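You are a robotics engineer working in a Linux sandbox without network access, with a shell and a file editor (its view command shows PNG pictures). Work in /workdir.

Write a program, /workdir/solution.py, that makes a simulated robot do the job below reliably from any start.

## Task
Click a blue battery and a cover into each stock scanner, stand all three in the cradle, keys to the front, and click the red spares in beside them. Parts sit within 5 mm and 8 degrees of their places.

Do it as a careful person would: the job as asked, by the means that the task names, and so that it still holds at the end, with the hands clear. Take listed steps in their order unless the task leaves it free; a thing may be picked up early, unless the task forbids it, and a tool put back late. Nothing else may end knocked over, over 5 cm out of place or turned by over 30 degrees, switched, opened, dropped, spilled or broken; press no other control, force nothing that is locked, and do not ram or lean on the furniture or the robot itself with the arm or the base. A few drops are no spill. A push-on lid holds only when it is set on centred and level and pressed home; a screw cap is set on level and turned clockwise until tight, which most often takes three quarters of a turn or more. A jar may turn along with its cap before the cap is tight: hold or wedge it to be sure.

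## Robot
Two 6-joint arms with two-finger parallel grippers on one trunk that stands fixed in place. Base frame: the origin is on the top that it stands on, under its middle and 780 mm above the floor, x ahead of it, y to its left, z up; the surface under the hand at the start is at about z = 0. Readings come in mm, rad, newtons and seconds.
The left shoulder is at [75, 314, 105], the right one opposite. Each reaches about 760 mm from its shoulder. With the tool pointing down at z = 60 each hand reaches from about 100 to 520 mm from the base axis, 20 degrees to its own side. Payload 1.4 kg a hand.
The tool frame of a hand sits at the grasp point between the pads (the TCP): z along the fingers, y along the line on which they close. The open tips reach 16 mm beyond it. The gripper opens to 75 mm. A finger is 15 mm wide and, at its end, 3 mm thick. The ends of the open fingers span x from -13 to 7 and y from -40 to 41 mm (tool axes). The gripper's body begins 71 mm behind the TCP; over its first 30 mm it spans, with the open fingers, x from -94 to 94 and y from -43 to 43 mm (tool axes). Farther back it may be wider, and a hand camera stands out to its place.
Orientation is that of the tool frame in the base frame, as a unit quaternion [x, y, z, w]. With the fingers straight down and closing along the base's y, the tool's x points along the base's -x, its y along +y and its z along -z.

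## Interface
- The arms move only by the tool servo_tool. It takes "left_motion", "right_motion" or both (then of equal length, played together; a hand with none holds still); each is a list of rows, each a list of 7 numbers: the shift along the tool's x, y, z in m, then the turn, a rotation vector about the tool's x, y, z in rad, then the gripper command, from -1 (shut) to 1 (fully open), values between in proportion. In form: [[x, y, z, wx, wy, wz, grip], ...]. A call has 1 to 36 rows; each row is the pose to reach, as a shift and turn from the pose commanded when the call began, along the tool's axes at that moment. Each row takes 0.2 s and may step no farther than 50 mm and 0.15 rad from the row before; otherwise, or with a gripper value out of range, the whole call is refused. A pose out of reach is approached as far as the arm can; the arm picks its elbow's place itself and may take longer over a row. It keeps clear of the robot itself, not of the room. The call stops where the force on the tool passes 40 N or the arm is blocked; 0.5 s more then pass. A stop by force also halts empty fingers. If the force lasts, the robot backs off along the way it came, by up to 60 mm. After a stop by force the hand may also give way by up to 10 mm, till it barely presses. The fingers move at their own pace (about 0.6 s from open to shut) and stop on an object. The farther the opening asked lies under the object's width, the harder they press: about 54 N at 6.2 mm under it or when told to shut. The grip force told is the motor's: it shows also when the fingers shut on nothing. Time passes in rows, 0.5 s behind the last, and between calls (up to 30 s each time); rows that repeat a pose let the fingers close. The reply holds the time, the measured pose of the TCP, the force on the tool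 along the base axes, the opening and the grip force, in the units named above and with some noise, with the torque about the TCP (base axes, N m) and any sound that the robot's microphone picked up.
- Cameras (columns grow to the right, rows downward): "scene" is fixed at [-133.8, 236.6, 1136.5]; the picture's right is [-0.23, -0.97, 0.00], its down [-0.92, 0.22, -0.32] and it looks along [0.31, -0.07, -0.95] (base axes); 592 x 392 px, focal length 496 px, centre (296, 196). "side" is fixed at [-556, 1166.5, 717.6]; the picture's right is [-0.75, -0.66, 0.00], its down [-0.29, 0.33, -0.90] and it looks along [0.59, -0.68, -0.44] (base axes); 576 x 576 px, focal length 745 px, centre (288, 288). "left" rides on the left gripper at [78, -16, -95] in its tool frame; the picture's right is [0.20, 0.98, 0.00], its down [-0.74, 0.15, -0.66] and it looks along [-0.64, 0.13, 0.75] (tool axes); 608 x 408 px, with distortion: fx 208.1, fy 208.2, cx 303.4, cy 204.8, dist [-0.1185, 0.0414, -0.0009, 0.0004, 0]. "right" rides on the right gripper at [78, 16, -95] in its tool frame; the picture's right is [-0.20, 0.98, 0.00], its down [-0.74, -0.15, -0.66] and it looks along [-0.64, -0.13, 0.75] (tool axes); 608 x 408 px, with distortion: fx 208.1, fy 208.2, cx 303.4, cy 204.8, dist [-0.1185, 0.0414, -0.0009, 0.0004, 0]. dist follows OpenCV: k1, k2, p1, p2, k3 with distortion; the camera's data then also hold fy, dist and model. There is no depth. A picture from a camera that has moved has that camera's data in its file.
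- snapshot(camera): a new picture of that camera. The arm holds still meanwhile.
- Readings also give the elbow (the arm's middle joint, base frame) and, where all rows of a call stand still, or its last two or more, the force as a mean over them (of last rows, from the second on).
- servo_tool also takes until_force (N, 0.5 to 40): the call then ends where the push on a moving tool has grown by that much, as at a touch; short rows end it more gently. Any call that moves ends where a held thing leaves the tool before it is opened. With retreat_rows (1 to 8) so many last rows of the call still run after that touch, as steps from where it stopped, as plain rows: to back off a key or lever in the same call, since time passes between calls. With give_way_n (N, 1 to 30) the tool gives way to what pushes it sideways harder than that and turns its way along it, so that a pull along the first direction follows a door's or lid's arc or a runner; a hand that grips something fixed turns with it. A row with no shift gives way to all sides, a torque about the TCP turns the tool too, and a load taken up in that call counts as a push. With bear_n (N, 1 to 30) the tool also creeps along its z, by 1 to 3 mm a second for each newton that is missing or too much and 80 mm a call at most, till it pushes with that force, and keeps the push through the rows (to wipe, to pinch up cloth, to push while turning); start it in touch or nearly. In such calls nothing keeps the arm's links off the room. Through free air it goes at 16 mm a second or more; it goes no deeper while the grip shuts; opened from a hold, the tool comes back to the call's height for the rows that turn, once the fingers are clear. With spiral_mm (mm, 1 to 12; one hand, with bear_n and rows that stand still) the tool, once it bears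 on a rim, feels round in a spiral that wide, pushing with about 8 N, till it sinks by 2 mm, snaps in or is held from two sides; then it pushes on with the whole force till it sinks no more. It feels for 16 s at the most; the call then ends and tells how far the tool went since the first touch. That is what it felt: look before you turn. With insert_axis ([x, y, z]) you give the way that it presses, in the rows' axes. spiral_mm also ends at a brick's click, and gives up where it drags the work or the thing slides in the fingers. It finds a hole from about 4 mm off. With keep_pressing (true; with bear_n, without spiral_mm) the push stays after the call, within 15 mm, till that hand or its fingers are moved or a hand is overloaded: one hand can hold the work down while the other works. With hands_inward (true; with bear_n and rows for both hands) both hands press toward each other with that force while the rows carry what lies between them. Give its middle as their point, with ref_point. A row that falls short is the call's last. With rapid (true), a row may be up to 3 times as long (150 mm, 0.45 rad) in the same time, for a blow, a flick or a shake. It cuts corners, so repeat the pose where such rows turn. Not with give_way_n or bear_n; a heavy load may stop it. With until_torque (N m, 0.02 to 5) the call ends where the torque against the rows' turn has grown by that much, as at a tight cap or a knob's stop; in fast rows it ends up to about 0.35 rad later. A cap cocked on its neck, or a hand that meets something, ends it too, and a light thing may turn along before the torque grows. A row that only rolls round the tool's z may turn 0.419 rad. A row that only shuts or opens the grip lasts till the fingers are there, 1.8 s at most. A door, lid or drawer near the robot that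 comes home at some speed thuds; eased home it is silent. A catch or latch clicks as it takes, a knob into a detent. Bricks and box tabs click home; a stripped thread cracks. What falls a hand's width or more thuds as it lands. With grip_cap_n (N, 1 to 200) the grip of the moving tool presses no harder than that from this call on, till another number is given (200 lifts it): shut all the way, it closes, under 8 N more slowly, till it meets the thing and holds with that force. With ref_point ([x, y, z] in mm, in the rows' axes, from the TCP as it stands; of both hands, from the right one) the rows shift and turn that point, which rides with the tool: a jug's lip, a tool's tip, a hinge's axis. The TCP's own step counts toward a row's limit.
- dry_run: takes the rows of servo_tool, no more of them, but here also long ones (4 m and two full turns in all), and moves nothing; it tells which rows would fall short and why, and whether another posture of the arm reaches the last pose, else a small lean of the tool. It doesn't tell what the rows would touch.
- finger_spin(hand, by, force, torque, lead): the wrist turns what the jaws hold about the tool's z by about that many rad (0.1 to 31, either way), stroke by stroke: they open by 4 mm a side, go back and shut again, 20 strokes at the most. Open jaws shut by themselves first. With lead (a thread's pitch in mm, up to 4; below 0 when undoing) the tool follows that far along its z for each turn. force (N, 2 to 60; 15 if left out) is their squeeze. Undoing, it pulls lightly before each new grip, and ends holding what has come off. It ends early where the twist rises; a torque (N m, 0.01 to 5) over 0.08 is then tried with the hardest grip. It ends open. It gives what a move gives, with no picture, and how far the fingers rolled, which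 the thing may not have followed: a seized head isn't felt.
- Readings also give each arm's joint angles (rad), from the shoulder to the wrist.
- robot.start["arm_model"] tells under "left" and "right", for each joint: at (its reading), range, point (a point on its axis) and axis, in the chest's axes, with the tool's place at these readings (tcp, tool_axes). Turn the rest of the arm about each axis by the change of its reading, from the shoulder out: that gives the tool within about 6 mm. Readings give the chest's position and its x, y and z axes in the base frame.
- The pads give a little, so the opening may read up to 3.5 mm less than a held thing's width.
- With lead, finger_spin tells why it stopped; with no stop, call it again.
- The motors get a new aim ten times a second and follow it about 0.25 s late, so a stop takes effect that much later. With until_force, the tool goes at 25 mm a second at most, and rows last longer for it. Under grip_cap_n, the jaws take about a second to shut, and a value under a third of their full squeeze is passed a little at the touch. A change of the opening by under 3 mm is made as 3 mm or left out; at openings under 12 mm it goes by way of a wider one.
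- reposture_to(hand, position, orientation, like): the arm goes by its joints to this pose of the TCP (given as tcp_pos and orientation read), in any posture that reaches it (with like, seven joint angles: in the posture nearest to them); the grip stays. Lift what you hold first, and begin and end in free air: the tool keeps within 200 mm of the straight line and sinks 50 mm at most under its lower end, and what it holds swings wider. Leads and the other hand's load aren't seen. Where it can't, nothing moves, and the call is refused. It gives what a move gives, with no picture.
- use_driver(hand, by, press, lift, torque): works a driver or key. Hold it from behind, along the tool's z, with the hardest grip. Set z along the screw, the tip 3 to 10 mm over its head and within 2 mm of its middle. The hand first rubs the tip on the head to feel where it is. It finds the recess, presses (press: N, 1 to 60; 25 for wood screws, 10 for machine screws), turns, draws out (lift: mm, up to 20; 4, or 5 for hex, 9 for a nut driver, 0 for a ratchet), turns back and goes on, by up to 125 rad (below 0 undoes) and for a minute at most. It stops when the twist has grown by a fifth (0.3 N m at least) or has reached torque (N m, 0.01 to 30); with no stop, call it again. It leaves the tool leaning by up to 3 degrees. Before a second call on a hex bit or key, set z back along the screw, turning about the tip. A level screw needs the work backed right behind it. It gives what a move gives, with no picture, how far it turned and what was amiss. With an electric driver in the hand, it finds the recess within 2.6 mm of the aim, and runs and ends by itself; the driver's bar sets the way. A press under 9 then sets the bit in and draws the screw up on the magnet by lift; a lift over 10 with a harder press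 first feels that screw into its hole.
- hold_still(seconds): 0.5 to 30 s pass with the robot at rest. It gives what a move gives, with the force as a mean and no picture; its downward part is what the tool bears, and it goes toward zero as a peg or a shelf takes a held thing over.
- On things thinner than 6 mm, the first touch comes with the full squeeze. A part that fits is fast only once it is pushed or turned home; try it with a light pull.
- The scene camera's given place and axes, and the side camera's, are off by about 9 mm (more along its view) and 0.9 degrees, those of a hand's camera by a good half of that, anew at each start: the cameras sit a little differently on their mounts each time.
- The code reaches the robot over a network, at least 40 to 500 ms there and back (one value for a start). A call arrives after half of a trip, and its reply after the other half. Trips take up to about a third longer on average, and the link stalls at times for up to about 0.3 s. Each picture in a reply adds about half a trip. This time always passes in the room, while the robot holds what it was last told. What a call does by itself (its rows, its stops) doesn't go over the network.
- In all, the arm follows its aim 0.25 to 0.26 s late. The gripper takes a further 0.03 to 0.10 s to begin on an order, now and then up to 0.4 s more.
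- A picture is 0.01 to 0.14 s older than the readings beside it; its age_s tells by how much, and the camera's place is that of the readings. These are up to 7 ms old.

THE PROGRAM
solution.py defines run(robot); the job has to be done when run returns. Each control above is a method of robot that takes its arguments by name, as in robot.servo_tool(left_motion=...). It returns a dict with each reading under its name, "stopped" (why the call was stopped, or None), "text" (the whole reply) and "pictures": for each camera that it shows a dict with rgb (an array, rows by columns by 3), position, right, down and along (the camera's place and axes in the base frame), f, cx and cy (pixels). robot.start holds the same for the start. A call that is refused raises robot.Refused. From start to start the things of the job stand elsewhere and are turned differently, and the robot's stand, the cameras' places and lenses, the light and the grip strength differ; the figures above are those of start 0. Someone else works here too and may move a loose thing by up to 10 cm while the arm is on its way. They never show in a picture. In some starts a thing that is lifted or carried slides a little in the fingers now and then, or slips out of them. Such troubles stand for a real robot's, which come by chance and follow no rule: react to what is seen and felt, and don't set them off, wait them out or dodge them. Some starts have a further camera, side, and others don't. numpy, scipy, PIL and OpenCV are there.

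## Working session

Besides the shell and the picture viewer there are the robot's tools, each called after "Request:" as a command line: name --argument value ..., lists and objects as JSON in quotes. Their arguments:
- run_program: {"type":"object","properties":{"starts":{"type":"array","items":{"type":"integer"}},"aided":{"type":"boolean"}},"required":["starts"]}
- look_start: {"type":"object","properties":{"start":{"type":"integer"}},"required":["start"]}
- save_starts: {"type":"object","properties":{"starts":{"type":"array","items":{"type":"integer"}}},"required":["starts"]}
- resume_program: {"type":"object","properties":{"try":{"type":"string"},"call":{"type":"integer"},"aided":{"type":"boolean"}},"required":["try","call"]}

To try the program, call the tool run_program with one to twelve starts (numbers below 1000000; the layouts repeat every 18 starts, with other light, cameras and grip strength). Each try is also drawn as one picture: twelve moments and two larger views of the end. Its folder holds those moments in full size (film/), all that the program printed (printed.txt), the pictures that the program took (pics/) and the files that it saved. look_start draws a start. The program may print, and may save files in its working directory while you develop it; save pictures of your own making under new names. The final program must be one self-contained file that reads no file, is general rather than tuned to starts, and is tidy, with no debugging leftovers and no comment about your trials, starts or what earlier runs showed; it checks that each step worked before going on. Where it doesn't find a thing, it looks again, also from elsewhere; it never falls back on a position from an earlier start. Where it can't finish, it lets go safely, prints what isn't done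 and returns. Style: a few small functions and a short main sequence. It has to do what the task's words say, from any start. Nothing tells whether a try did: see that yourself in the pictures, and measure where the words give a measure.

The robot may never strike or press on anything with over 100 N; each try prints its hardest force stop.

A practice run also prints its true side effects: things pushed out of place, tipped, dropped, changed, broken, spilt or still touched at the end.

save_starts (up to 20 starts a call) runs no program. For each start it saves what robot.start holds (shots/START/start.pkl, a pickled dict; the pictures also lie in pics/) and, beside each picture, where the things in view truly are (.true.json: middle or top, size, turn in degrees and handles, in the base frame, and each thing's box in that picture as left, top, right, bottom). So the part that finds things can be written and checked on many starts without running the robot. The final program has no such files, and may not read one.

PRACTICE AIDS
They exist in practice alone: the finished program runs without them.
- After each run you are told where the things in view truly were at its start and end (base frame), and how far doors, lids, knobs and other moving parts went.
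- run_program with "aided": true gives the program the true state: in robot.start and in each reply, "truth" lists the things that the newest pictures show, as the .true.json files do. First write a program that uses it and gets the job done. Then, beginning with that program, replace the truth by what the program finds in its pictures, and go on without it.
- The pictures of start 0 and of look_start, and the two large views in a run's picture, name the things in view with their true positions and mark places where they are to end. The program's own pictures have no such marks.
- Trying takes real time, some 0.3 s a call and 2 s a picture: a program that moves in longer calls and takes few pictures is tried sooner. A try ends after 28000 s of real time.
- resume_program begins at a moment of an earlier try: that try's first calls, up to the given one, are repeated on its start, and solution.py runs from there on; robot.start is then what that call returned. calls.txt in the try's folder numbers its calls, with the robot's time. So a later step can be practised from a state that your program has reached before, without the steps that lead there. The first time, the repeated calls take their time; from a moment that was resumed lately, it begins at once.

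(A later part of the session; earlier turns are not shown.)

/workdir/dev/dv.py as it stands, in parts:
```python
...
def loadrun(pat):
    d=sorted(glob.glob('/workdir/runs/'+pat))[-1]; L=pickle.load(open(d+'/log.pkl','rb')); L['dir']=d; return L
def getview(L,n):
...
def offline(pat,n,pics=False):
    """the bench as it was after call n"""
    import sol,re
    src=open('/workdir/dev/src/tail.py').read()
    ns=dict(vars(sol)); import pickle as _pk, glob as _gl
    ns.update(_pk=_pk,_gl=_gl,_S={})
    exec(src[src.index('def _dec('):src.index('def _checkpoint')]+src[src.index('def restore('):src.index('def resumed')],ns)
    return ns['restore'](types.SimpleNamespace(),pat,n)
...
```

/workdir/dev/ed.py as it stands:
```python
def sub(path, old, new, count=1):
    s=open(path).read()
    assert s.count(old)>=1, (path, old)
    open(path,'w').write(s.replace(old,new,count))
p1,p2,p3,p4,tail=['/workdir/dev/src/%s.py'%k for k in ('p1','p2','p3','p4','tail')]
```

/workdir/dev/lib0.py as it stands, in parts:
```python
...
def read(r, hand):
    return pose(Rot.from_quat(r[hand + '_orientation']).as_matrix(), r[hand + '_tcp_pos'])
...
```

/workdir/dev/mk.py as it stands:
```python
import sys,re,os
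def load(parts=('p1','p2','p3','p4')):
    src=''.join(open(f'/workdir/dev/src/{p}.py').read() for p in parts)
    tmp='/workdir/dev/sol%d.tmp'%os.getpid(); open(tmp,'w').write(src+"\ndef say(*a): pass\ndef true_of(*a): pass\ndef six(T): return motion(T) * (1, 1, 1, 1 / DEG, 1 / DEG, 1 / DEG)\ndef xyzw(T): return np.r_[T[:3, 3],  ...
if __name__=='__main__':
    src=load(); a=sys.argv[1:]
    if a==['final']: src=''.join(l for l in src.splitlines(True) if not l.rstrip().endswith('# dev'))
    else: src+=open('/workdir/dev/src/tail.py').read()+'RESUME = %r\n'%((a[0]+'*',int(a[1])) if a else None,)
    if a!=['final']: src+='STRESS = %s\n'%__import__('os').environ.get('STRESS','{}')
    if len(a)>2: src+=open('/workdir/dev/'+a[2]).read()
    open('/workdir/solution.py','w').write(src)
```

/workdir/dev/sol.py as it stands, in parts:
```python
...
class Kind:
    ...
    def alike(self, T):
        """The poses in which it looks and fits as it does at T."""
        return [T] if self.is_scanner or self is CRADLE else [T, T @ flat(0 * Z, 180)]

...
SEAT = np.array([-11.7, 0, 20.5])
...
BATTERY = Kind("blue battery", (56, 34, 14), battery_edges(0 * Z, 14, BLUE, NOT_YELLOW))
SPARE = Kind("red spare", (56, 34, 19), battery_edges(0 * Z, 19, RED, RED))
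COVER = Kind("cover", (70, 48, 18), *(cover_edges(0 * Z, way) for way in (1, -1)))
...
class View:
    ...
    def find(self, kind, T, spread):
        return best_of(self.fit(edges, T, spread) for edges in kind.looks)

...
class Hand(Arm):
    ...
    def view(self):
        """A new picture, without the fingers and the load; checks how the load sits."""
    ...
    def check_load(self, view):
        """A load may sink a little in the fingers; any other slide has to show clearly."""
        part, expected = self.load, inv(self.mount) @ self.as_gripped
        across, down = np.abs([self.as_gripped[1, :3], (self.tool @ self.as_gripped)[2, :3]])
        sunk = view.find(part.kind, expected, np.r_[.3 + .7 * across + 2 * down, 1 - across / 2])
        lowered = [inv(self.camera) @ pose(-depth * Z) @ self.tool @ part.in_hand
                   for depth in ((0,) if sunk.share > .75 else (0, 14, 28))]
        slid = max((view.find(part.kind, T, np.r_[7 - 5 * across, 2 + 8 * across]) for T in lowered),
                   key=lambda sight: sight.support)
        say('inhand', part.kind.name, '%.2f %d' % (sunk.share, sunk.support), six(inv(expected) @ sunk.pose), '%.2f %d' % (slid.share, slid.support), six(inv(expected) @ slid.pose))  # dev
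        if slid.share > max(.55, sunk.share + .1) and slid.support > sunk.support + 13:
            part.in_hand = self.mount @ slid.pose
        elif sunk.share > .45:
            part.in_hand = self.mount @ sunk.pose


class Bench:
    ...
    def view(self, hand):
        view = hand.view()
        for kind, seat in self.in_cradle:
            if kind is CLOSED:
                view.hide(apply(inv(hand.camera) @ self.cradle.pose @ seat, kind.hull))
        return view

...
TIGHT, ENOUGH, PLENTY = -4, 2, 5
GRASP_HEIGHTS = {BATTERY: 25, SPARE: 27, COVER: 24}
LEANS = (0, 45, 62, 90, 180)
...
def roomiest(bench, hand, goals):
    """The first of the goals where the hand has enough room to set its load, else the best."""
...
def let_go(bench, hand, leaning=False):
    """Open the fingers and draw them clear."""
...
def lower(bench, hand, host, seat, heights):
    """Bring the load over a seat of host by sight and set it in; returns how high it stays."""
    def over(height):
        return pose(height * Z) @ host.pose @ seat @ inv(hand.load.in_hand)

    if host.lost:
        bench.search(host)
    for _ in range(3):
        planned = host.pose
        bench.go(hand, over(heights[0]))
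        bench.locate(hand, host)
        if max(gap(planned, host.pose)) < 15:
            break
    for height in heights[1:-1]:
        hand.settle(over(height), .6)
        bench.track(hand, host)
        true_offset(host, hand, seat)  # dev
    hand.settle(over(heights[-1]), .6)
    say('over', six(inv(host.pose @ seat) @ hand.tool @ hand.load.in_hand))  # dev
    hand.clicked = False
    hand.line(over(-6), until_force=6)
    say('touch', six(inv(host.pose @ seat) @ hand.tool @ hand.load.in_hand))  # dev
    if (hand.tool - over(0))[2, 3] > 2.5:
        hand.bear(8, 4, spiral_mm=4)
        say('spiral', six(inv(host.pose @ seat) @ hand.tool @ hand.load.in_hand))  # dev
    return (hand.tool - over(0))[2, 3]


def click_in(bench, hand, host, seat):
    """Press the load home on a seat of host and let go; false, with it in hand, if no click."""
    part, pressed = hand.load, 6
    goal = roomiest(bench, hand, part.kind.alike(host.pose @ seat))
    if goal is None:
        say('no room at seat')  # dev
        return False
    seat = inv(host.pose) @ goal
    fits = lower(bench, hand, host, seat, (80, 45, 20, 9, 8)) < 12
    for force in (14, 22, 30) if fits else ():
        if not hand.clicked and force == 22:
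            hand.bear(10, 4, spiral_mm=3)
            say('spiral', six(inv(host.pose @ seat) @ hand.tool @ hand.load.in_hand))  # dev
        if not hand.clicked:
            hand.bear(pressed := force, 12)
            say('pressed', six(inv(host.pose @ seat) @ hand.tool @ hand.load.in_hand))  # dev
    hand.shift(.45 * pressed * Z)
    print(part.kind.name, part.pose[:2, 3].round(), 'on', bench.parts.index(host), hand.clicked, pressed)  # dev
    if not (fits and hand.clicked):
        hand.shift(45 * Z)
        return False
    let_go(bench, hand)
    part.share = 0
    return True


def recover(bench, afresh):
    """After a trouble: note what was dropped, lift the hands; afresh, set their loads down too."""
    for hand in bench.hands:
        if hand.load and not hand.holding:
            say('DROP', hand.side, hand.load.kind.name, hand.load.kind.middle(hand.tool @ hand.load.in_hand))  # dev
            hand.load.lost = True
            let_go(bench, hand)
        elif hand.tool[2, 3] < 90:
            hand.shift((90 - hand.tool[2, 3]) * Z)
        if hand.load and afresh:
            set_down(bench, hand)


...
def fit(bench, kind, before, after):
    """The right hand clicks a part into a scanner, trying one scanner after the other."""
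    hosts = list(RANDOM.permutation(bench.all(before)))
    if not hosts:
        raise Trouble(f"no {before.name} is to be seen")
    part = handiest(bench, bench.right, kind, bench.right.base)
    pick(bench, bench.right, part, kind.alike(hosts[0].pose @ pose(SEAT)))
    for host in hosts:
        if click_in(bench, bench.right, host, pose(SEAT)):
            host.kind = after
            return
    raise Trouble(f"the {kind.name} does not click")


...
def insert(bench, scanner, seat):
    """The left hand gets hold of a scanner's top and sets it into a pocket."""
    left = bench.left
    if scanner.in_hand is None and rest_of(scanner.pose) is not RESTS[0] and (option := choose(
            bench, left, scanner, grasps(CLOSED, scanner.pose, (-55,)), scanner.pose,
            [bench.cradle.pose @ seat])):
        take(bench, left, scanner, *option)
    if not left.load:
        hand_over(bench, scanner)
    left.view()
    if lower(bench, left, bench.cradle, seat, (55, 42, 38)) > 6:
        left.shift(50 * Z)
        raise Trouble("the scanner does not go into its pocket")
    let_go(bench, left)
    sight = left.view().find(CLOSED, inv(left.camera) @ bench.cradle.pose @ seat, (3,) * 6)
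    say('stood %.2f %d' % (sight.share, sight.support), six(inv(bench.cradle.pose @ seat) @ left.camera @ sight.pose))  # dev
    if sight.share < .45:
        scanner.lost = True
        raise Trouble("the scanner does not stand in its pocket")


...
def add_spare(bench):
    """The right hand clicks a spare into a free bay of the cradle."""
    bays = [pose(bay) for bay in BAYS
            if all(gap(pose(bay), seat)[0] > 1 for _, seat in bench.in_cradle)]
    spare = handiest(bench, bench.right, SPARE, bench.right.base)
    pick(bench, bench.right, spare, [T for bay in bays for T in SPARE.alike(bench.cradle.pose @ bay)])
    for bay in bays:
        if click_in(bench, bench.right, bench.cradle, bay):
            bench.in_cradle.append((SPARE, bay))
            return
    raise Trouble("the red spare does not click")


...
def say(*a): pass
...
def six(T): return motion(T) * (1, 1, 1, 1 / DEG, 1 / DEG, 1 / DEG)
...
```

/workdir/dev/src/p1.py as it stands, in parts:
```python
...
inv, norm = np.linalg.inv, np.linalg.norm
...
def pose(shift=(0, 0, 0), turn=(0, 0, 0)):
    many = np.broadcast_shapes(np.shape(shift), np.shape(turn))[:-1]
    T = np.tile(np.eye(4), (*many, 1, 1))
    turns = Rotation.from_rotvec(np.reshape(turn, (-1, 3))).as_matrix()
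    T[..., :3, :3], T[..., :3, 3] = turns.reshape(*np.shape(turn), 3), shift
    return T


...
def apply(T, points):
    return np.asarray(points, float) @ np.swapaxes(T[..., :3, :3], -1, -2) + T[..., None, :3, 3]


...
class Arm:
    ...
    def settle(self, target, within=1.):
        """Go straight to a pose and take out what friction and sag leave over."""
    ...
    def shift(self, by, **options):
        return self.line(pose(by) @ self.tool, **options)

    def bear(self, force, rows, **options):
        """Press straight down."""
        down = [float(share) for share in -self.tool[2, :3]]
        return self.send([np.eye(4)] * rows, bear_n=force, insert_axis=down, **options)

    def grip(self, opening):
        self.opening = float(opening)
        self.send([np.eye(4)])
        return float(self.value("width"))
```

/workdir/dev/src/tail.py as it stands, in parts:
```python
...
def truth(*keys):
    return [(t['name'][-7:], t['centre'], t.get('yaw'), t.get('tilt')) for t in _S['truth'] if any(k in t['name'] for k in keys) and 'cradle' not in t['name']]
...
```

Request:
run_program --starts '[66,67,72,73,75]' --aided true

```text
start 66: the program ran to its end; ended at 1260 s after 657 calls; force stops 0; side effects: none; picture: runs/033_start66/film.png
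truly, at the start (base frame, mm): stock scanner middle [425.0, 535.0, 21.0], turned -88.0 degrees; stock scanner middle [423.0, 635.0, 21.0], turned -93.0 degrees; stock scanner middle [285.0, 583.0, 21.0], turned 0.0 degrees; scanner battery middle [202.0, -173.0, 15.0], turned -104.0 degrees; scanner battery middle [219.0, -240.0, 15.0], turned -94.0 degrees; scanner battery middle [299.0, -160.0, 15.0], turned -88.0 degrees; spare battery middle [301.0, -240.0, 18.0], turned -92.0 degrees; spare battery middle [381.0, -160.0, 18.0], turned -85.0 degrees; battery cover middle [381.0, -245.0, 17.0], turned -90.0 degrees; battery cover middle [482.0, -173.0, 17.0], turned -109.0 degrees; battery cover middle [469.0, -245.0, 17.0], turned -90.0 degrees; rubber stamp middle [250.0, -320.0, 39.0], turned -90.0 degrees; price checker middle [612.0, -345.0, 104.0], turned -90.0 degrees; price checker switch middle [610.0, -338.0, 210.0], slid to 0.0 (shut 0.0, open 14.0); block of goods-in forms middle [265.0, -460.0, 5.0], turned -90.0 degrees; scanner cradle middle [243.0, 270.0, 30.0], turned -90.0 degrees
truly, at the end (base frame, mm): stock scanner middle [246.0, 330.0, 95.0], turned -90.0 degrees; stock scanner middle [250.0, 256.0, 95.0], turned -90.0 degrees; stock scanner middle [250.0, 405.0, 95.0], turned -90.0 degrees; scanner battery middle [260.0, 330.0, 107.0], turned 90.0 degrees; scanner battery middle [266.0, 256.0, 106.0], turned 90.0 degrees; scanner battery middle [265.0, 405.0, 106.0], turned 90.0 degrees; spare battery middle [243.0, 120.0, 30.0], turned 90.0 degrees; spare battery middle [243.0, 182.0, 30.0], turned -90.0 degrees; battery cover middle [262.0, 330.0, 107.0], turned 90.0 degrees; battery cover middle [268.0, 256.0, 106.0], turned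 90.0 degrees; battery cover middle [267.0, 405.0, 106.0], turned 90.0 degrees; rubber stamp middle [250.0, -320.0, 39.0], turned -90.0 degrees; block of goods-in forms middle [265.0, -460.0, 5.0], turned -90.0 degrees; scanner cradle middle [243.0, 270.0, 30.0], turned -90.0 degrees; price checker switch middle [610.0, -338.0, 210.0], slid to 0.0 (shut 0.0, open 14.0); price checker middle [612.0, -345.0, 104.0], turned -90.0 degrees
truly, parts that move: price checker switch slides from 0 (shut) to 14 (open) mm: 0 at the start, 0 to 0 on the way, 0 at the end; ticket printer switch slides from 0 (shut) to 14 (open) mm: 0 at the start, 0 to 0 on the way, 0 at the end; flip lid turns from 0 (shut) to 165 (open) degrees: -0 at the start, -0 to -0 on the way, 0 at the end; kitchen scale tare button slides from 0 (shut) to 2 (open) mm: -0 at the start, -0 to -0 on the way, -0 at the end; flip lid turns from 0 (shut) to 165 (open) degrees: 0 at the start, 0 to 0 on the way, 0 at the end; flip lid turns from 0 (shut) to 165 (open) degrees: 0 at the start, 0 to 0 on the way, 0 at the end; top drawer unit drawer slides from 0 (shut) to 455 (open) mm: 0 at the start, 0 to 0 on the way, 0 at the end
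blue battery [ 228. -239.] on 1 True 6
blue battery [ 210. -172.] on 2 True 6
blue battery [ 307. -159.] on 0 True 14
cover [ 388. -243.] on 1 False 30
cover [ 388. -243.] on 0 False 30
cover [ 388. -243.] on 2 True 14
cover [ 477. -243.] on 1 False 30
cover [ 477. -243.] on 0 True 22
cover [ 488. -171.] on 1 True 6
red spare [ 310. -238.] on 3 True 14
add_spare: the red spare is not in the fingers
red spare [239. 186.] on 3 True 22
All done.

start 67: the program ran to its end; ended at 1265 s after 700 calls; force stops 0; side effects: none; picture: runs/033_start67/film.png
truly, at the start (base frame, mm): stock scanner middle [425.0, 535.0, 21.0], turned -88.0 degrees; stock scanner middle [423.0, 635.0, 21.0], turned -93.0 degrees; stock scanner middle [242.0, 568.0, 21.0], turned 150.0 degrees; scanner battery middle [217.0, -160.0, 15.0], turned -87.0 degrees; scanner battery middle [219.0, -240.0, 15.0], turned -94.0 degrees; scanner battery middle [299.0, -160.0, 15.0], turned -88.0 degrees; spare battery middle [301.0, -240.0, 18.0], turned -92.0 degrees; spare battery middle [381.0, -160.0, 18.0], turned -85.0 degrees; battery cover middle [381.0, -245.0, 17.0], turned -90.0 degrees; battery cover middle [450.0, -157.0, 17.0], turned -179.0 degrees; battery cover middle [469.0, -245.0, 17.0], turned -90.0 degrees; rubber stamp middle [250.0, -320.0, 39.0], turned -90.0 degrees; price checker middle [612.0, -345.0, 104.0], turned -90.0 degrees; scanner cradle middle [243.0, 270.0, 30.0], turned -90.0 degrees; block of goods-in forms middle [265.0, -460.0, 5.0], turned -90.0 degrees; ticket printer switch middle [525.0, -524.0, 103.0], slid to 0.0 (shut 0.0, open 14.0)
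truly, at the end (base frame, mm): stock scanner middle [246.0, 331.0, 95.0], turned -91.0 degrees; stock scanner middle [250.0, 256.0, 95.0], turned -90.0 degrees; stock scanner middle [250.0, 405.0, 95.0], turned -90.0 degrees; scanner battery middle [260.0, 331.0, 107.0], turned 89.0 degrees; scanner battery middle [266.0, 405.0, 106.0], turned 90.0 degrees; spare battery middle [243.0, 121.0, 30.0], turned -90.0 degrees; spare battery middle [243.0, 183.0, 30.0], turned -90.0 degrees; battery cover middle [262.0, 331.0, 107.0], turned 89.0 degrees; battery cover middle [268.0, 256.0, 106.0], turned 90.0 degrees; battery cover middle [268.0, 405.0, 106.0], turned 90.0 degrees; rubber stamp middle [250.0, -320.0, 39.0], turned -90.0 degrees; block of goods-in forms middle [265.0, -460.0, 5.0], turned -90.0 degrees; scanner cradle middle [243.0, 271.0, 30.0], turned -90.0 degrees; price checker switch middle [610.0, -338.0, 210.0], slid to 0.0 (shut 0.0, open 14.0); price checker middle [612.0, -345.0, 104.0], turned -90.0 degrees; lab beaker middle [395.0, 725.0, 48.0], turned -180.0 degrees
truly, parts that move: ticket printer switch slides from 0 (shut) to 14 (open) mm: 0 at the start, 0 to 0 on the way, 0 at the end; price checker switch slides from 0 (shut) to 14 (open) mm: 0 at the start, 0 to 0 on the way, 0 at the end; flip lid turns from 0 (shut) to 165 (open) degrees: -0 at the start, -0 to -0 on the way, 0 at the end; flip lid turns from 0 (shut) to 165 (open) degrees: -0 at the start, -0 to -0 on the way, -0 at the end; flip lid turns from 0 (shut) to 165 (open) degrees: -0 at the start, -0 to -0 on the way, -0 at the end; kitchen scale tare button slides from 0 (shut) to 2 (open) mm: -0 at the start, -0 to -0 on the way, -0 at the end; flip lid turns from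 0 (shut) to 165 (open) degrees: 0 at the start, 0 to 0 on the way, 0 at the end; flip lid turns from 0 (shut) to 165 (open) degrees: 0 at the start, 0 to 0 on the way, 0 at the end
blue battery [ 213. -244.] on 0 True 14
blue battery [ 211. -164.] on 1 True 22
fit: the blue battery is not in the fingers
blue battery [ 270. -123.] on 2 True 6
cover [ 372. -249.] on 1 True 14
cover [ 461. -250.] on 2 False 30
cover [ 462. -250.] on 0 True 14
cover [ 441. -162.] on 2 True 6
red spare [ 292. -243.] on 3 True 30
red spare [ 370. -162.] on 3 False 30
add_spare: the red spare does not click
red spare [ 370. -162.] on 3 False 30
add_spare: the red spare does not click
red spare [204. -22.] on 3 True 22
All done.

start 72: the program ran to its end; ended at 1130 s after 625 calls; force stops 0; side effects: none; picture: runs/033_start72/film.png
truly, at the start (base frame, mm): stock scanner middle [425.0, 535.0, 21.0], turned -88.0 degrees; stock scanner middle [423.0, 635.0, 21.0], turned -93.0 degrees; stock scanner middle [204.0, 570.0, 21.0], turned -84.0 degrees; scanner battery middle [217.0, -160.0, 15.0], turned -87.0 degrees; scanner battery middle [219.0, -240.0, 15.0], turned -94.0 degrees; scanner battery middle [291.0, -174.0, 15.0], turned 49.0 degrees; spare battery middle [301.0, -240.0, 18.0], turned -92.0 degrees; spare battery middle [381.0, -160.0, 18.0], turned -85.0 degrees; battery cover middle [381.0, -245.0, 17.0], turned -90.0 degrees; battery cover middle [467.0, -162.0, 17.0], turned -90.0 degrees; battery cover middle [469.0, -245.0, 17.0], turned -90.0 degrees; rubber stamp middle [250.0, -320.0, 39.0], turned -90.0 degrees; price checker middle [612.0, -345.0, 104.0], turned -90.0 degrees; block of goods-in forms middle [265.0, -460.0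, 5.0], turned -90.0 degrees; scanner cradle middle [243.0, 270.0, 30.0], turned -90.0 degrees; ticket printer switch middle [525.0, -524.0, 103.0], slid to 0.0 (shut 0.0, open 14.0)
truly, at the end (base frame, mm): stock scanner middle [246.0, 331.0, 95.0], turned -90.0 degrees; stock scanner middle [248.0, 256.0, 95.0], turned -90.0 degrees; stock scanner middle [246.0, 404.0, 95.0], turned -90.0 degrees; scanner battery middle [260.0, 404.0, 107.0], turned 90.0 degrees; scanner battery middle [263.0, 256.0, 107.0], turned 90.0 degrees; scanner battery middle [260.0, 331.0, 107.0], turned 90.0 degrees; spare battery middle [243.0, 120.0, 30.0], turned 90.0 degrees; spare battery middle [243.0, 182.0, 30.0], turned -91.0 degrees; battery cover middle [262.0, 331.0, 107.0], turned 90.0 degrees; battery cover middle [265.0, 256.0, 106.0], turned 90.0 degrees; battery cover middle [262.0, 404.0, 107.0], turned 90.0 degrees; rubber stamp middle [250.0, -320.0, 39.0], turned -90.0 degrees; block of goods-in forms middle [265.0, -460.0, 5.0], turned -90.0 degrees; scanner cradle middle [243.0, 270.0, 30.0], turned -90.0 degrees; price checker switch middle [610.0, -338.0, 210.0], slid to 0.0 (shut 0.0, open 14.0); price checker middle [612.0, -345.0, 104.0], turned -90.0 degrees
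truly, parts that move: ticket printer switch slides from 0 (shut) to 14 (open) mm: 0 at the start, 0 to 0 on the way, 0 at the end; price checker switch slides from 0 (shut) to 14 (open) mm: 0 at the start, 0 to 0 on the way, 0 at the end; flip lid turns from 0 (shut) to 165 (open) degrees: -0 at the start, -0 to -0 on the way, 0 at the end; flip lid turns from 0 (shut) to 165 (open) degrees: 0 at the start, 0 to 0 on the way, 0 at the end; flip lid turns from 0 (shut) to 165 (open) degrees: 0 at the start, 0 to 0 on the way, 0 at the end; kitchen scale tare button slides from 0 (shut) to 2 (open) mm: -0 at the start, -0 to -0 on the way, -0 at the end; top drawer unit drawer slides from 0 (shut) to 455 (open) mm: 0 at the start, 0 to 0 on the way, 0 at the end
blue battery [ 226. -243.] on 1 True 6
blue battery [ 225. -163.] on 0 True 14
blue battery [ 297. -175.] on 2 True 6
cover [ 385. -247.] on 2 True 14
cover [ 476. -248.] on 0 True 22
cover [ 474. -165.] on 1 True 14
add_spare: the red spare is not in the fingers
red spare [ 310. -247.] on 3 True 6
red spare [ 388. -160.] on 3 True 14
All done.

start 73: the program ran to its end; ended at 1022 s after 615 calls; force stops 0; side effects: none; picture: runs/033_start73/film.png
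truly, at the start (base frame, mm): stock scanner middle [425.0, 485.0, 21.0], turned -88.0 degrees; stock scanner middle [423.0, 585.0, 21.0], turned -93.0 degrees; stock scanner middle [207.0, 516.0, 21.0], turned 53.0 degrees; scanner battery middle [217.0, -210.0, 15.0], turned -87.0 degrees; scanner battery middle [219.0, -290.0, 15.0], turned -94.0 degrees; scanner battery middle [281.0, -229.0, 15.0], turned 8.0 degrees; spare battery middle [301.0, -290.0, 18.0], turned -92.0 degrees; spare battery middle [381.0, -210.0, 18.0], turned -85.0 degrees; battery cover middle [381.0, -295.0, 17.0], turned -90.0 degrees; battery cover middle [467.0, -212.0, 17.0], turned -90.0 degrees; battery cover middle [469.0, -295.0, 17.0], turned -90.0 degrees; scanner cradle middle [243.0, 220.0, 30.0], turned -90.0 degrees; leaflet middle [430.0, 224.0, 133.0], turned -89.0 degrees; kit board middle [345.0, 150.0, 4.0], turned -90.0 degrees; rubber stamp middle [250.0, -370.0, 39.0], turned -90.0 degrees; price checker middle [612.0, -395.0, 104.0], turned -90.0 degrees
truly, at the end (base frame, mm): stock scanner middle [246.0, 280.0, 95.0], turned -90.0 degrees; stock scanner middle [249.0, 206.0, 95.0], turned -90.0 degrees; stock scanner middle [246.0, 355.0, 95.0], turned -90.0 degrees; scanner battery middle [260.0, 355.0, 107.0], turned 90.0 degrees; scanner battery middle [264.0, 206.0, 106.0], turned -90.0 degrees; scanner battery middle [261.0, 281.0, 107.0], turned 90.0 degrees; spare battery middle [243.0, 70.0, 30.0], turned -89.0 degrees; spare battery middle [243.0, 132.0, 30.0], turned -89.0 degrees; battery cover middle [263.0, 281.0, 107.0], turned 90.0 degrees; battery cover middle [266.0, 206.0, 106.0], turned 90.0 degrees; battery cover middle [262.0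, 355.0, 107.0], turned 90.0 degrees; rubber stamp middle [250.0, -370.0, 39.0], turned -90.0 degrees; block of goods-in forms middle [265.0, -510.0, 5.0], turned -90.0 degrees; lab beaker middle [395.0, 675.0, 48.0], turned -180.0 degrees; scanner cradle middle [243.0, 220.0, 30.0], turned -90.0 degrees; price checker switch middle [610.0, -388.0, 210.0], slid to 0.0 (shut 0.0, open 14.0)
truly, parts that move: price checker switch slides from 0 (shut) to 14 (open) mm: 0 at the start, 0 to 0 on the way, 0 at the end; flip lid turns from 0 (shut) to 165 (open) degrees: -0 at the start, -0 to -0 on the way, -0 at the end; flip lid turns from 0 (shut) to 165 (open) degrees: -0 at the start, -0 to -0 on the way, -0 at the end; kitchen scale tare button slides from 0 (shut) to 2 (open) mm: -0 at the start, -0 to -0 on the way, -0 at the end; flip lid turns from 0 (shut) to 165 (open) degrees: 0 at the start, 0 to 0 on the way, 0 at the end
blue battery [ 217. -294.] on 2 True 6
blue battery [ 217. -212.] on 0 True 6
blue battery [ 279. -229.] on 1 True 14
cover [ 382. -298.] on 2 False 30
cover [ 382. -298.] on 1 True 6
cover [ 470. -299.] on 0 True 14
cover [ 468. -216.] on 2 True 14
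red spare [ 302. -292.] on 3 True 6
red spare [ 380. -212.] on 3 True 6
All done.

start 75: the program ran to its end; ended at 1149 s after 671 calls; force stops 0; side effects: none; picture: runs/033_start75/film.png
truly, at the start (base frame, mm): stock scanner middle [425.0, 535.0, 21.0], turned -88.0 degrees; stock scanner middle [423.0, 635.0, 21.0], turned -93.0 degrees; stock scanner middle [263.0, 585.0, 21.0], turned -89.0 degrees; scanner battery middle [217.0, -160.0, 15.0], turned -87.0 degrees; scanner battery middle [219.0, -240.0, 15.0], turned -94.0 degrees; scanner battery middle [299.0, -160.0, 15.0], turned -88.0 degrees; spare battery middle [301.0, -240.0, 18.0], turned -92.0 degrees; spare battery middle [381.0, -160.0, 18.0], turned -85.0 degrees; battery cover middle [381.0, -245.0, 17.0], turned -90.0 degrees; battery cover middle [467.0, -162.0, 17.0], turned -90.0 degrees; battery cover middle [469.0, -245.0, 17.0], turned -90.0 degrees; rubber stamp middle [250.0, -320.0, 39.0], turned -90.0 degrees; price checker middle [612.0, -345.0, 104.0], turned -90.0 degrees; scanner cradle middle [243.0, 270.0, 30.0], turned -90.0 degrees; block of goods-in forms middle [265.0, -460.0, 5.0], turned -90.0 degrees; ticket printer switch middle [525.0, -524.0, 103.0], slid to 0.0 (shut 0.0, open 14.0)
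truly, at the end (base frame, mm): stock scanner middle [248.0, 330.0, 95.0], turned -90.0 degrees; stock scanner middle [250.0, 256.0, 95.0], turned -90.0 degrees; stock scanner middle [246.0, 405.0, 95.0], turned -90.0 degrees; scanner battery middle [261.0, 405.0, 107.0], turned 90.0 degrees; scanner battery middle [264.0, 330.0, 107.0], turned 90.0 degrees; spare battery middle [243.0, 120.0, 30.0], turned -90.0 degrees; spare battery middle [243.0, 182.0, 30.0], turned -90.0 degrees; battery cover middle [266.0, 330.0, 106.0], turned 90.0 degrees; battery cover middle [267.0, 256.0, 106.0], turned 90.0 degrees; battery cover middle [263.0, 405.0, 107.0], turned 90.0 degrees; rubber stamp middle [250.0, -320.0, 39.0], turned -90.0 degrees; block of goods-in forms middle [265.0, -460.0, 5.0], turned -90.0 degrees; scanner cradle middle [243.0, 270.0, 30.0], turned -90.0 degrees; price checker switch middle [610.0, -338.0, 210.0], slid to 0.0 (shut 0.0, open 14.0); price checker middle [612.0, -345.0, 104.0], turned -90.0 degrees; lab beaker middle [395.0, 725.0, 48.0], turned -180.0 degrees
truly, parts that move: ticket printer switch slides from 0 (shut) to 14 (open) mm: 0 at the start, 0 to 0 on the way, 0 at the end; price checker switch slides from 0 (shut) to 14 (open) mm: 0 at the start, 0 to 0 on the way, 0 at the end; flip lid turns from 0 (shut) to 165 (open) degrees: -0 at the start, -0 to -0 on the way, 0 at the end; flip lid turns from 0 (shut) to 165 (open) degrees: -0 at the start, -0 to -0 on the way, -0 at the end; flip lid turns from 0 (shut) to 165 (open) degrees: -0 at the start, -0 to -0 on the way, -0 at the end; kitchen scale tare button slides from 0 (shut) to 2 (open) mm: -0 at the start, -0 to -0 on the way, -0 at the end; flip lid turns from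 0 (shut) to 165 (open) degrees: 0 at the start, 0 to 0 on the way, 0 at the end; flip lid turns from 0 (shut) to 165 (open) degrees: 0 at the start, 0 to 0 on the way, 0 at the end
lay_out: the empty scanner is not in the fingers
lay_out: the empty scanner is not in the fingers
lay_out: the left arm has no free way
blue battery [ 218. -243.] on 2 False 30
blue battery [ 218. -243.] on 0 True 22
blue battery [ 216. -162.] on 2 True 14
blue battery [ 298. -162.] on 1 True 14
cover [ 380. -246.] on 1 True 22
cover [ 467. -247.] on 0 True 14
cover [ 465. -164.] on 2 True 6
red spare [ 301. -242.] on 3 True 14
red spare [ 378. -159.] on 3 True 22
All done.
```

```bash
cd /workdir; cd dev; n=$(grep "STEP add_spare" ../runs/033_start67/dev.txt | head -1 | tr -d '[]' | cut -d' ' -f1); awk -v a=$n '{k=substr($1,2,length($1)-2)+0} k>=a' ../runs/033_start67/dev.txt | grep "STEP\|take\|TRUE\|over\|touch\|spiral\|pressed\|TROUBLE\|snap\|leant\|inhand" | grep -v "spiral_mm" | sed 's/red spare//' | cut -c1-150 | awk '/inhand/{last=$0; next} /over/{print last} {print}' | grep -v "TOUCH" | head -90
```

```text
[547] STEP add_spare
[547] take right  [  0.   0.  27.   0. 180.   0.] 45.0
[569] TRUE  true-est [-0.1  0.5 -1.3] tilt 0 dyaw 0 est [-1.9 -0.5 44.6 -0.2  0.1  0. ]
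[572] TRUE  true-est [ 0.8  0.6 -0.5] tilt 0 dyaw 0 est [ 0.2  0.4 18.8  0.1 -0.1 -0. ]
[574] TRUE  true-est [ 0.2  0.3 -1.2] tilt 0 dyaw 0 est [-0.2 -0.3  8.5 -0.3 -0.3  0.1]
[574] inhand  0.96 54 [-0.2 -0.  -0.5 -0.4  0.  -0.2] 0.97 55 [-0.3 -0.1 -0.3 -0.6  0.2 -0.3]
[576] over [-0.2 -0.4  8.3  0.  -0.   0.1]
[577] touch [-1.4  0.7  2.5  0.5  0.3  0.1]
[578] spiral [-0.9  0.3  0.5  1.2  1.8  0.6]
[579] pressed [-1.3  0.4 -0.5  1.4  1.5  0.2]
[580] spiral [-2.1  0.3  0.4  1.3  1.2  0.5]
[581] pressed [-2.1  0.2 -1.8  1.5  1.2  0.1]
[582]     right t=1018 {'bear_n': 30} p [238.9, 128.1, 43.3] F [3.4, 0.0, 29.6] w 33.6 | heard: snap
[582] pressed [-4.3 -0.6 -7.6  1.5  1.9  0.1]
[585] STEP add_spare
[585] take right  [  0.    0.   28.8 107.3 107.3 -33.8] 67.0
[605] TRUE  true-est [ 0.5  0.1 -1.4] tilt 2 dyaw 0 est [ 1.4  3.3 40.7  1.3  0.3  0.3]
[609] TRUE  true-est [ 0.4  0.7 -0.3] tilt 1 dyaw -1 est [ 0.3 -0.4 19.6 -0.4  0.1 -0.6]
[612] TRUE  true-est [-0.3  0.8 -1.7] tilt 1 dyaw 0 est [-0.3 -0.3 10.  -0.6 -0.1 -0. ]
[612] inhand  0.72 29 [-0.5 -0.2  1.   0.2  0.  -0.2] 0.78 34 [-0.6 -0.8  0.7  0.2  0.5 -0.7]
[615] over [-0.3  0.1  7.6 -0.1 -0.1  0.3]
[616] touch [ 1.6 -0.9  3.8 -0.3  0.  -0.1]
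[617] spiral [ 1.8 -1.6  1.3 -0.7 -0.7 -0.5]
[618] pressed [ 1.3 -1.1  0.4 -0.8 -0.9 -0.2]
[619] spiral [-1.  -0.9  1.5 -0.2 -1.4  0.2]
[620] pressed [-0.3 -1.  -1.6 -0.8 -1.3 -0.3]
[621] pressed [ 0.5 -0.7 -8.5 -0.8 -1.6 -0.2]
[623] TROUBLE the  does not click
[624] STEP add_spare
[629] TRUE  true-est [ 0.5 -0.2  0.2] tilt 5 dyaw 0 est [ 0.3 -1.5 42.2  4.3  1.2 -1.5]
[634] TRUE  true-est [ 0.3 -1.  -0.1] tilt 1 dyaw 2 est [-0.7  0.9 18.4 -0.2  0.   0.5]
[640] TRUE  true-est [ 1.8 -6.2  7.3] tilt 2 dyaw 1 est [ 0.9 -2.7  1.4 15.1 -0.5 -0.2]
[640] inhand  0.42 -2 [-0.3 -0.4  2.7  0.4  0.6  0.2] 0.96 29 [ 0.3 -3.7 -4.7 19.   1.8 -1.5]
[644] over [-0.   0.4  7.8 -0.1 -0.1  0.1]
[645] touch [ 0.8 -1.8  5.8 -0.8 -0.   0.2]
[646] spiral [  1.6 -15.4  -2.6  -4.3   1.   -3.5]
[647] pressed [  2.1 -18.4  -2.5  -5.4   0.9  -3.4]
[648] spiral [ -0.7 -16.4  -1.8  -5.5   1.   -4.1]
[649] pressed [  2.3 -23.5  -4.5  -7.9   0.9  -3.3]
[650] pressed [  2.2 -26.3   1.1  -9.4   0.7  -3.1]
[652] TROUBLE the  does not click
[659] STEP add_spare
[659] take right  [  0.    0.   28.8 107.3 107.3 -33.8] 67.0
[683] TRUE  true-est [-0.1  0.4 -0.8] tilt 0 dyaw 1 est [-1.1 -0.6 44.1 -0.1  0.2  0. ]
[687] TRUE  true-est [-0.2 -0.1 -0.8] tilt 1 dyaw 1 est [-0.2 -0.  19.1  0.2 -0.1  0.5]
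[689] TRUE  true-est [ 1.  -0.3 -1.6] tilt 1 dyaw 0 est [ 0.1 -0.4  8.9 -0.5 -0.7  0.1]
[689] inhand  0.82 37 [-0.1 -0.   0.8 -0.4  0.   0.2] 0.82 41 [-0.1 -0.5  0.7 -0.8  0.1 -0. ]
[691] over [-0.1  0.5  7.8 -0.1  0.1 -0. ]
[692] touch [ 0.9 -0.7  2.  -0.5  0.   0.1]
[693] pressed [ 1.1 -1.7 -1.1 -1.  -0.1  0.2]
[694] spiral [ 0.3 -1.5 -0.2 -0.5 -0.3  0.7]
[695]     right t=1252 {'bear_n': 22} p [237.9, 201.3, 56.1] F [-2.9, -11.3, 21.5] w 55.0 | heard: snap
[695] pressed [ 1.2 -1.3 -3.8 -0.8 -0.5  0.2]
[698] STEP clear_away
```

```bash
cd /workdir; cat > dev/t82.py <<'EOF'
import glob,re,collections
S=collections.defaultdict(collections.Counter)
for d in sorted(glob.glob('/workdir/runs/02[678]_*')+glob.glob('/workdir/runs/03[13]_*')):
    done=collections.Counter(); first=True; out=[]
    for l in open(d+'/printed.txt'):
        m=re.match(r'(blue battery|cover|red spare) \[ *(-?\d+)\. +(-?\d+)\.\] on (\d+) (True|False) (\d+)',l)
        if not m: continue
        k=m[1]; S[k,done[k],'first' if first else 'later'][m[5][0]+(m[6] if m[5]=='True' else '')]+=1
        first=m[5]=='True'; done[k]+=first
for k in sorted(S): print(k,sorted(S[k].items()))
EOF
python3 dev/t82.py; cd dev; for s in 66 73; do grep "TRUE cover\|over \|touch \|spiral \[\|pressed\|snap" ../runs/033_start$s/dev.txt | awk '/TRUE cover/{c=1;last=$0;next} c&&/over /{print last} c{print}' | sed 's/ cover true-est//' | grep -v "TOUCH\|obs\|inhand\|locate\|track\|take\|grasp" | cut -c1-110 | head -26; echo; done
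```

```text
('blue battery', 0, 'first') [('F', 5), ('T14', 19), ('T22', 6), ('T30', 1), ('T6', 21)]
('blue battery', 0, 'later') [('T22', 1), ('T6', 4)]
('blue battery', 1, 'first') [('F', 2), ('T14', 19), ('T22', 8), ('T30', 1), ('T6', 22)]
('blue battery', 1, 'later') [('T30', 1), ('T6', 1)]
('blue battery', 2, 'first') [('F', 2), ('T14', 15), ('T22', 7), ('T30', 1), ('T6', 26)]
('blue battery', 2, 'later') [('F', 3), ('T14', 1), ('T22', 1)]
('cover', 0, 'first') [('F', 39), ('T14', 7), ('T22', 4)]
('cover', 0, 'later') [('F', 24), ('T14', 23), ('T22', 11), ('T6', 5)]
('cover', 1, 'first') [('F', 21), ('T14', 11), ('T22', 12), ('T6', 4)]
('cover', 1, 'later') [('F', 1), ('T14', 8), ('T22', 7), ('T30', 1), ('T6', 5)]
('cover', 2, 'first') [('F', 2), ('T14', 23), ('T22', 6), ('T6', 15)]
('cover', 2, 'later') [('T14', 1), ('T22', 1)]
('red spare', 0, 'first') [('T14', 24), ('T22', 10), ('T30', 2), ('T6', 8)]
('red spare', 1, 'first') [('F', 4), ('T14', 9), ('T22', 15), ('T30', 3), ('T6', 13)]
('red spare', 1, 'later') [('F', 4), ('T22', 3)]
[248] TRUE [0.6 1.  0. ] tilt 1 dyaw -1 est [-0.2  0.  44.5  0.2  0.2 -0.2]
[254] TRUE [ 0.3 -0.1  0.8] tilt 1 dyaw 0 est [ 0.6 -1.2 19.7 -0.3  0.1 -0.4]
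[257] TRUE [0.2 0.7 0.9] tilt 1 dyaw 0 est [-0.5 -0.2  9.6  0.1 -0.   0.1]
[258] over [ 0.3  0.1  7.8 -0.   0.3  0.1]
[259] touch [ 0.5 -0.4 -0.1 -0.1  0.  -0.1]
[260] pressed [-0.2 -0.8 -2.2 -0.4 -0.2 -0.1]
[261] spiral [ 0.6 -0.9 -1.  -0.2  0.7  0.9]
[262] pressed [ 0.  -0.1 -2.9 -0.3  0.6  1. ]
[263] pressed [-2.5  0.6 -6.6 -0.3  0.8  1.1]
[257] TRUE [0.2 0.7 0.9] tilt 1 dyaw 0 est [-0.5 -0.2  9.6  0.1 -0.   0.1]
[257] TRUE [0.2 0.7 0.9] tilt 1 dyaw 0 est [-0.5 -0.2  9.6  0.1 -0.   0.1]
[270] TRUE [-0.3  0.5  0.4] tilt 1 dyaw 0 est [-0.  -0.4 45.1  0.4  0.2 -0.2]
[274] TRUE [-0.1 -0.2  0.3] tilt 1 dyaw 0 est [-0.8 -1.3 20.2 -0.2 -0.   0.2]
[277] TRUE [ 0.6  0.4 -0.9] tilt 1 dyaw 0 est [-0.1 -0.6  9.4  0.  -0.   0.5]
[278] over [-0.1 -0.2  7.9  0.1  0.2 -0.2]
[279] touch [-0.7 -0.6  0.3 -0.1  0.3 -0.1]
[280] pressed [-0.6 -0.2 -1.6 -0.4 -0.2 -0.2]
[281] spiral [-0.4 -1.  -0.7 -0.2 -0.1  0.8]
[282] pressed [-1.1 -0.9 -2.3 -0.4 -0.5  0.6]
[283] pressed [-3.4  0.3 -6.  -0.1 -0.1  0.7]
[277] TRUE [ 0.6  0.4 -0.9] tilt 1 dyaw 0 est [-0.1 -0.6  9.4  0.  -0.   0.5]
[277] TRUE [ 0.6  0.4 -0.9] tilt 1 dyaw 0 est [-0.1 -0.6  9.4  0.  -0.   0.5]
[290] TRUE [0.4 0.8 0.7] tilt 1 dyaw 1 est [-0.3 -1.2 44.8  0.   0.2  0.1]
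[293] TRUE [0.7 0.4 0.8] tilt 1 dyaw 0 est [ 1.  -0.6 20.7 -0.  -0.3 -0.3]
[296] TRUE [0.6 0.3 1.1] tilt 1 dyaw 0 est [-1.1 -0.7  8.4  0.3 -0.2  0.2]
[298] over [ 0.2 -0.4  7.9 -0.2  0.1 -0.2]

[268] TRUE [-0.1 -1.8  0.6] tilt 1 dyaw 0 est [ 0.9 -1.2 44.9 -0.1 -0.5  0.4]
[272] TRUE [ 0.1 -0.7  0.6] tilt 1 dyaw 0 est [ 0.6 -0.3 19.9  0.1 -0.  -0.4]
[277] TRUE [ 0.1 -0.9 -0.1] tilt 1 dyaw 0 est [-0.3 -0.1  9.6 -0.1 -0.3  0.1]
[279] over [ 0.2  0.3  8.4 -0.2  0.1 -0.1]
[280] touch [-0.9  0.2  0.   0.1  0.2 -0.1]
[281] pressed [-1.   0.3 -1.5  0.1  0.4  0.1]
[282] spiral [-0.8 -0.7 -0.8 -0.3  0.1  0.7]
[283] pressed [-0.1 -0.4 -2.3 -0.2  0.3  1.1]
[284] pressed [ 2.9 -1.2 -6.3 -0.3 -0.4  1.1]
[277] TRUE [ 0.1 -0.9 -0.1] tilt 1 dyaw 0 est [-0.3 -0.1  9.6 -0.1 -0.3  0.1]
[277] TRUE [ 0.1 -0.9 -0.1] tilt 1 dyaw 0 est [-0.3 -0.1  9.6 -0.1 -0.3  0.1]
[293] TRUE [ 0.3 -0.5  1. ] tilt 0 dyaw 0 est [ 1.5  0.5 44.5  0.2 -0.2 -0.3]
[299] TRUE [ 0.7 -0.8  1. ] tilt 1 dyaw 0 est [-0.1  0.7 20.5 -0.4  0.6  0.2]
[303] TRUE [ 0.3 -1.   0.8] tilt 0 dyaw 0 est [ 0.4  1.   8.7 -0.1 -0.2 -0.3]
[304] over [ 0.2 -0.1  7.8 -0.1 -0.2  0.1]
[305] touch [-0.4 -0.4 -0.9  0.  -0.1  0.2]
[303] TRUE [ 0.3 -1.   0.8] tilt 0 dyaw 0 est [ 0.4  1.   8.7 -0.1 -0.2 -0.3]
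[303] TRUE [ 0.3 -1.   0.8] tilt 0 dyaw 0 est [ 0.4  1.   8.7 -0.1 -0.2 -0.3]
[303] TRUE [ 0.3 -1.   0.8] tilt 0 dyaw 0 est [ 0.4  1.   8.7 -0.1 -0.2 -0.3]
[303] TRUE [ 0.3 -1.   0.8] tilt 0 dyaw 0 est [ 0.4  1.   8.7 -0.1 -0.2 -0.3]
[303] TRUE [ 0.3 -1.   0.8] tilt 0 dyaw 0 est [ 0.4  1.   8.7 -0.1 -0.2 -0.3]
[303] TRUE [ 0.3 -1.   0.8] tilt 0 dyaw 0 est [ 0.4  1.   8.7 -0.1 -0.2 -0.3]
[303] TRUE [ 0.3 -1.   0.8] tilt 0 dyaw 0 est [ 0.4  1.   8.7 -0.1 -0.2 -0.3]
[303] TRUE [ 0.3 -1.   0.8] tilt 0 dyaw 0 est [ 0.4  1.   8.7 -0.1 -0.2 -0.3]
[303] TRUE [ 0.3 -1.   0.8] tilt 0 dyaw 0 est [ 0.4  1.   8.7 -0.1 -0.2 -0.3]
[303] TRUE [ 0.3 -1.   0.8] tilt 0 dyaw 0 est [ 0.4  1.   8.7 -0.1 -0.2 -0.3]
```

```bash
cd /workdir/dev; export PYTHONPATH=.:$PYTHONPATH OMP_NUM_THREADS=1; cat > e.py <<'EOF'
from ed import *
sub(p4, "GRASP_HEIGHTS = {BATTERY: 25, SPARE: 27, COVER: 24}", "GRASP_HEIGHTS = {BATTERY: 25, SPARE: 25, COVER: 24}")
sub(p4, '''set it in; returns how high it stays."""''', '''set it in; returns how far off it stays."""''')
sub(p4, "    return (hand.tool - over(0))[2, 3]\n\n\ndef click_in", '''    return (hand.tool - over(0))[:3, 3]


def press(hand):
    """Press down ever harder till it clicks, and ease off; false if the hand slides aside."""
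    start, pressed = hand.tool, 6
    for force, options in ((14, {}), (10, {"spiral_mm": 3}), (22, {}), (30, {})):
        if not hand.clicked and norm((hand.tool - start)[:2, 3]) < 7 and (hand.load or not options):
            hand.bear(pressed := force, 4 if options else 12, **options)
            say('pressed', force, (hand.tool - start)[:3, 3], six(inv(start) @ hand.tool)[3:])  # dev
    hand.shift(.45 * pressed * Z)
    print(hand.load and hand.load.kind.name, hand.clicked, pressed)  # dev
    return norm((hand.tool - start)[:2, 3]) < 7


def press_loose(bench, hand):
    """Let go of a part on its seat, so that it lies level, and press it with the shut fingers."""
    part, tool = hand.load, hand.tool
    top = apply(tool @ part.in_hand, [part.kind.size * Z])[0]
    tip = apply(tool, [(np.clip(-60 * tool[2, 0], -13, 7), 0, 16)])[0]
    part.lost = True
    let_go(bench, hand)
    hand.grip(0)
    hand.settle(pose(top - tip + 10 * Z) @ tool)
    hand.shift(-22 * Z, until_force=6)
    press(hand)
    hand.shift(45 * Z)
    hand.grip(45)


def click_in''')
s=open(p4).read(); a=s.index("def click_in"); b=s.index("def recover")
open(p4,'w').write(s[:a]+'''def click_in(bench, hand, host, seat, last):
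    """Press the load home on a seat of host and let go; it is kept if another seat may suit."""
    part = hand.load
    goal = roomiest(bench, hand, part.kind.alike(host.pose @ seat))
    if goal is None:
        say('no room at seat')  # dev
        return False
    off = lower(bench, hand, host, inv(host.pose) @ goal, (80, 45, 20, 9, 8))
    seated = (hand.clicked or norm(off) < 12) and press(hand)
    if hand.clicked:
        let_go(bench, hand)
    elif seated and last:
        press_loose(bench, hand)
    else:
        hand.shift(45 * Z)
    if hand.clicked:
        part.share = 0
    return hand.clicked


'''+s[b:])
sub(p4, "seat, (55, 42, 38)) > 6:", "seat, (55, 42, 38))[2] > 6:")
sub(p4, "if click_in(bench, bench.right, host, pose(SEAT)):", "if click_in(bench, bench.right, host, pose(SEAT), last=len(hosts) == 1):")
sub(p4, "if click_in(bench, bench.right, bench.cradle, bay):", "if click_in(bench, bench.right, bench.cradle, bay, last=bay is bays[-1]):")
sub(p3, '''        sunk = view.find(part.kind, expected, np.r_[.3 + .7 * across + 2 * down, 1 - across / 2])
''', '''        play = np.r_[.3 + .7 * across + 2 * down, 1 - across / 2]
        sunk = max((view.find(part.kind, T, play) for T in (expected, inv(self.mount) @ part.in_hand)),
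                   key=lambda sight: sight.support)
''')
EOF
python3 e.py; cat > t83.py <<'EOF'
# replay the in-hand check on recorded pictures: old and new estimate against the truth
from dv import *
import sys,sol
pat=sys.argv[1]; L=loadrun(pat); sol.say=lambda *a:print('   ',*a)
for n in map(int,sys.argv[2:]):
    b=offline(pat,n-1); h=next(h for h in b.hands if h.load); v=getview(L,n); print(n,'before',six(inv(h.as_gripped)@h.load.in_hand).round(1))
    h.check_load(v); print('    after',six(inv(h.as_gripped)@h.load.in_hand).round(1))
EOF
grep -n "inhand" ../runs/033_start67/dev.txt | awk -F'[][]' '$2>=620 && $2<=660 {print}' | cut -d: -f2- | cut -c1-140; timeout 200 python3 t83.py 033_start67 626 629 634 640
```

```text
[626] inhand red spare 0.59 9 [-1.  -0.2  3.1  0.2  0.8 -0.1] 0.68 26 [-0.8 -1.5  1.4  3.5  1.4 -1. ]
[629] inhand red spare 0.40 13 [-1.1 -0.1  2.9  0.4  0.8  0.2] 0.75 28 [-1.  -0.7  1.5  4.3  2.1 -2.1]
[634] inhand red spare 0.60 11 [-0.8  0.2  3.1  0.   0.9  0.1] 0.72 29 [-0.6 -0.6  1.4  4.1  2.1 -1.5]
[640] inhand red spare 0.42 -2 [-0.3 -0.4  2.7  0.4  0.6  0.2] 0.96 29 [ 0.3 -3.7 -4.7 19.   1.8 -1.5]
[654] inhand red spare 0.08 -25 [-0.7  0.3 -1.   0.   0.2  0.4] 0.14 -31 [ -0.5   2.1 -27.7  28.    2.1  -2.3]
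626 before [-0.5 -0.2  1.   0.2  0.  -0.2]
    inhand red spare 0.56 7 [-0.97 -0.16  3.08  0.18  0.73  0.  ] 0.68 26 [-0.74 -1.19  1.52  3.68  1.39 -1.19]
    after [-0.7 -1.2  1.5  3.7  1.4 -1.2]
629 before [-1.  -0.2  3.1  0.2  0.8 -0.1]
    inhand red spare 0.40 13 [-1.04 -0.09  2.97  0.37  0.81  0.12] 0.75 28 [-0.92 -0.72  1.47  4.34  1.99 -1.96]
    after [-0.9 -0.7  1.5  4.3  2.  -2. ]
634 before [-1.  -0.7  1.5  4.3  2.1 -2.1]
    inhand red spare 0.72 29 [-0.66 -0.64  1.4   4.18  2.29 -1.75] 0.72 29 [-0.65 -0.64  1.4   4.13  2.13 -1.47]
    after [-0.7 -0.6  1.4  4.2  2.3 -1.8]
640 before [-0.6 -0.6  1.4  4.1  2.1 -1.5]
    inhand red spare 0.70 25 [-0.61 -0.88  1.62  3.69  1.69 -1.86] 0.96 29 [ 0.29 -3.   -4.34 19.16  1.78 -1.28]
    after [-0.6 -0.9  1.6  3.7  1.7 -1.9]
```

```bash
cd /workdir/dev; export PYTHONPATH=.:$PYTHONPATH OMP_NUM_THREADS=1; cat > exp.py <<'EOF'

_press = press
def press(hand):
    if hand.load:
        hand.shift(3 * Z); return True
    hand.view(); say('TRUTH before', truth('spare'))
    r = _press(hand)
    hand.view(); say('TRUTH after', truth('spare'))
    return r
EOF
python3 mk.py 033_start67 585 exp.py; cp -r src src_c12
```

```text
(no output)
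```

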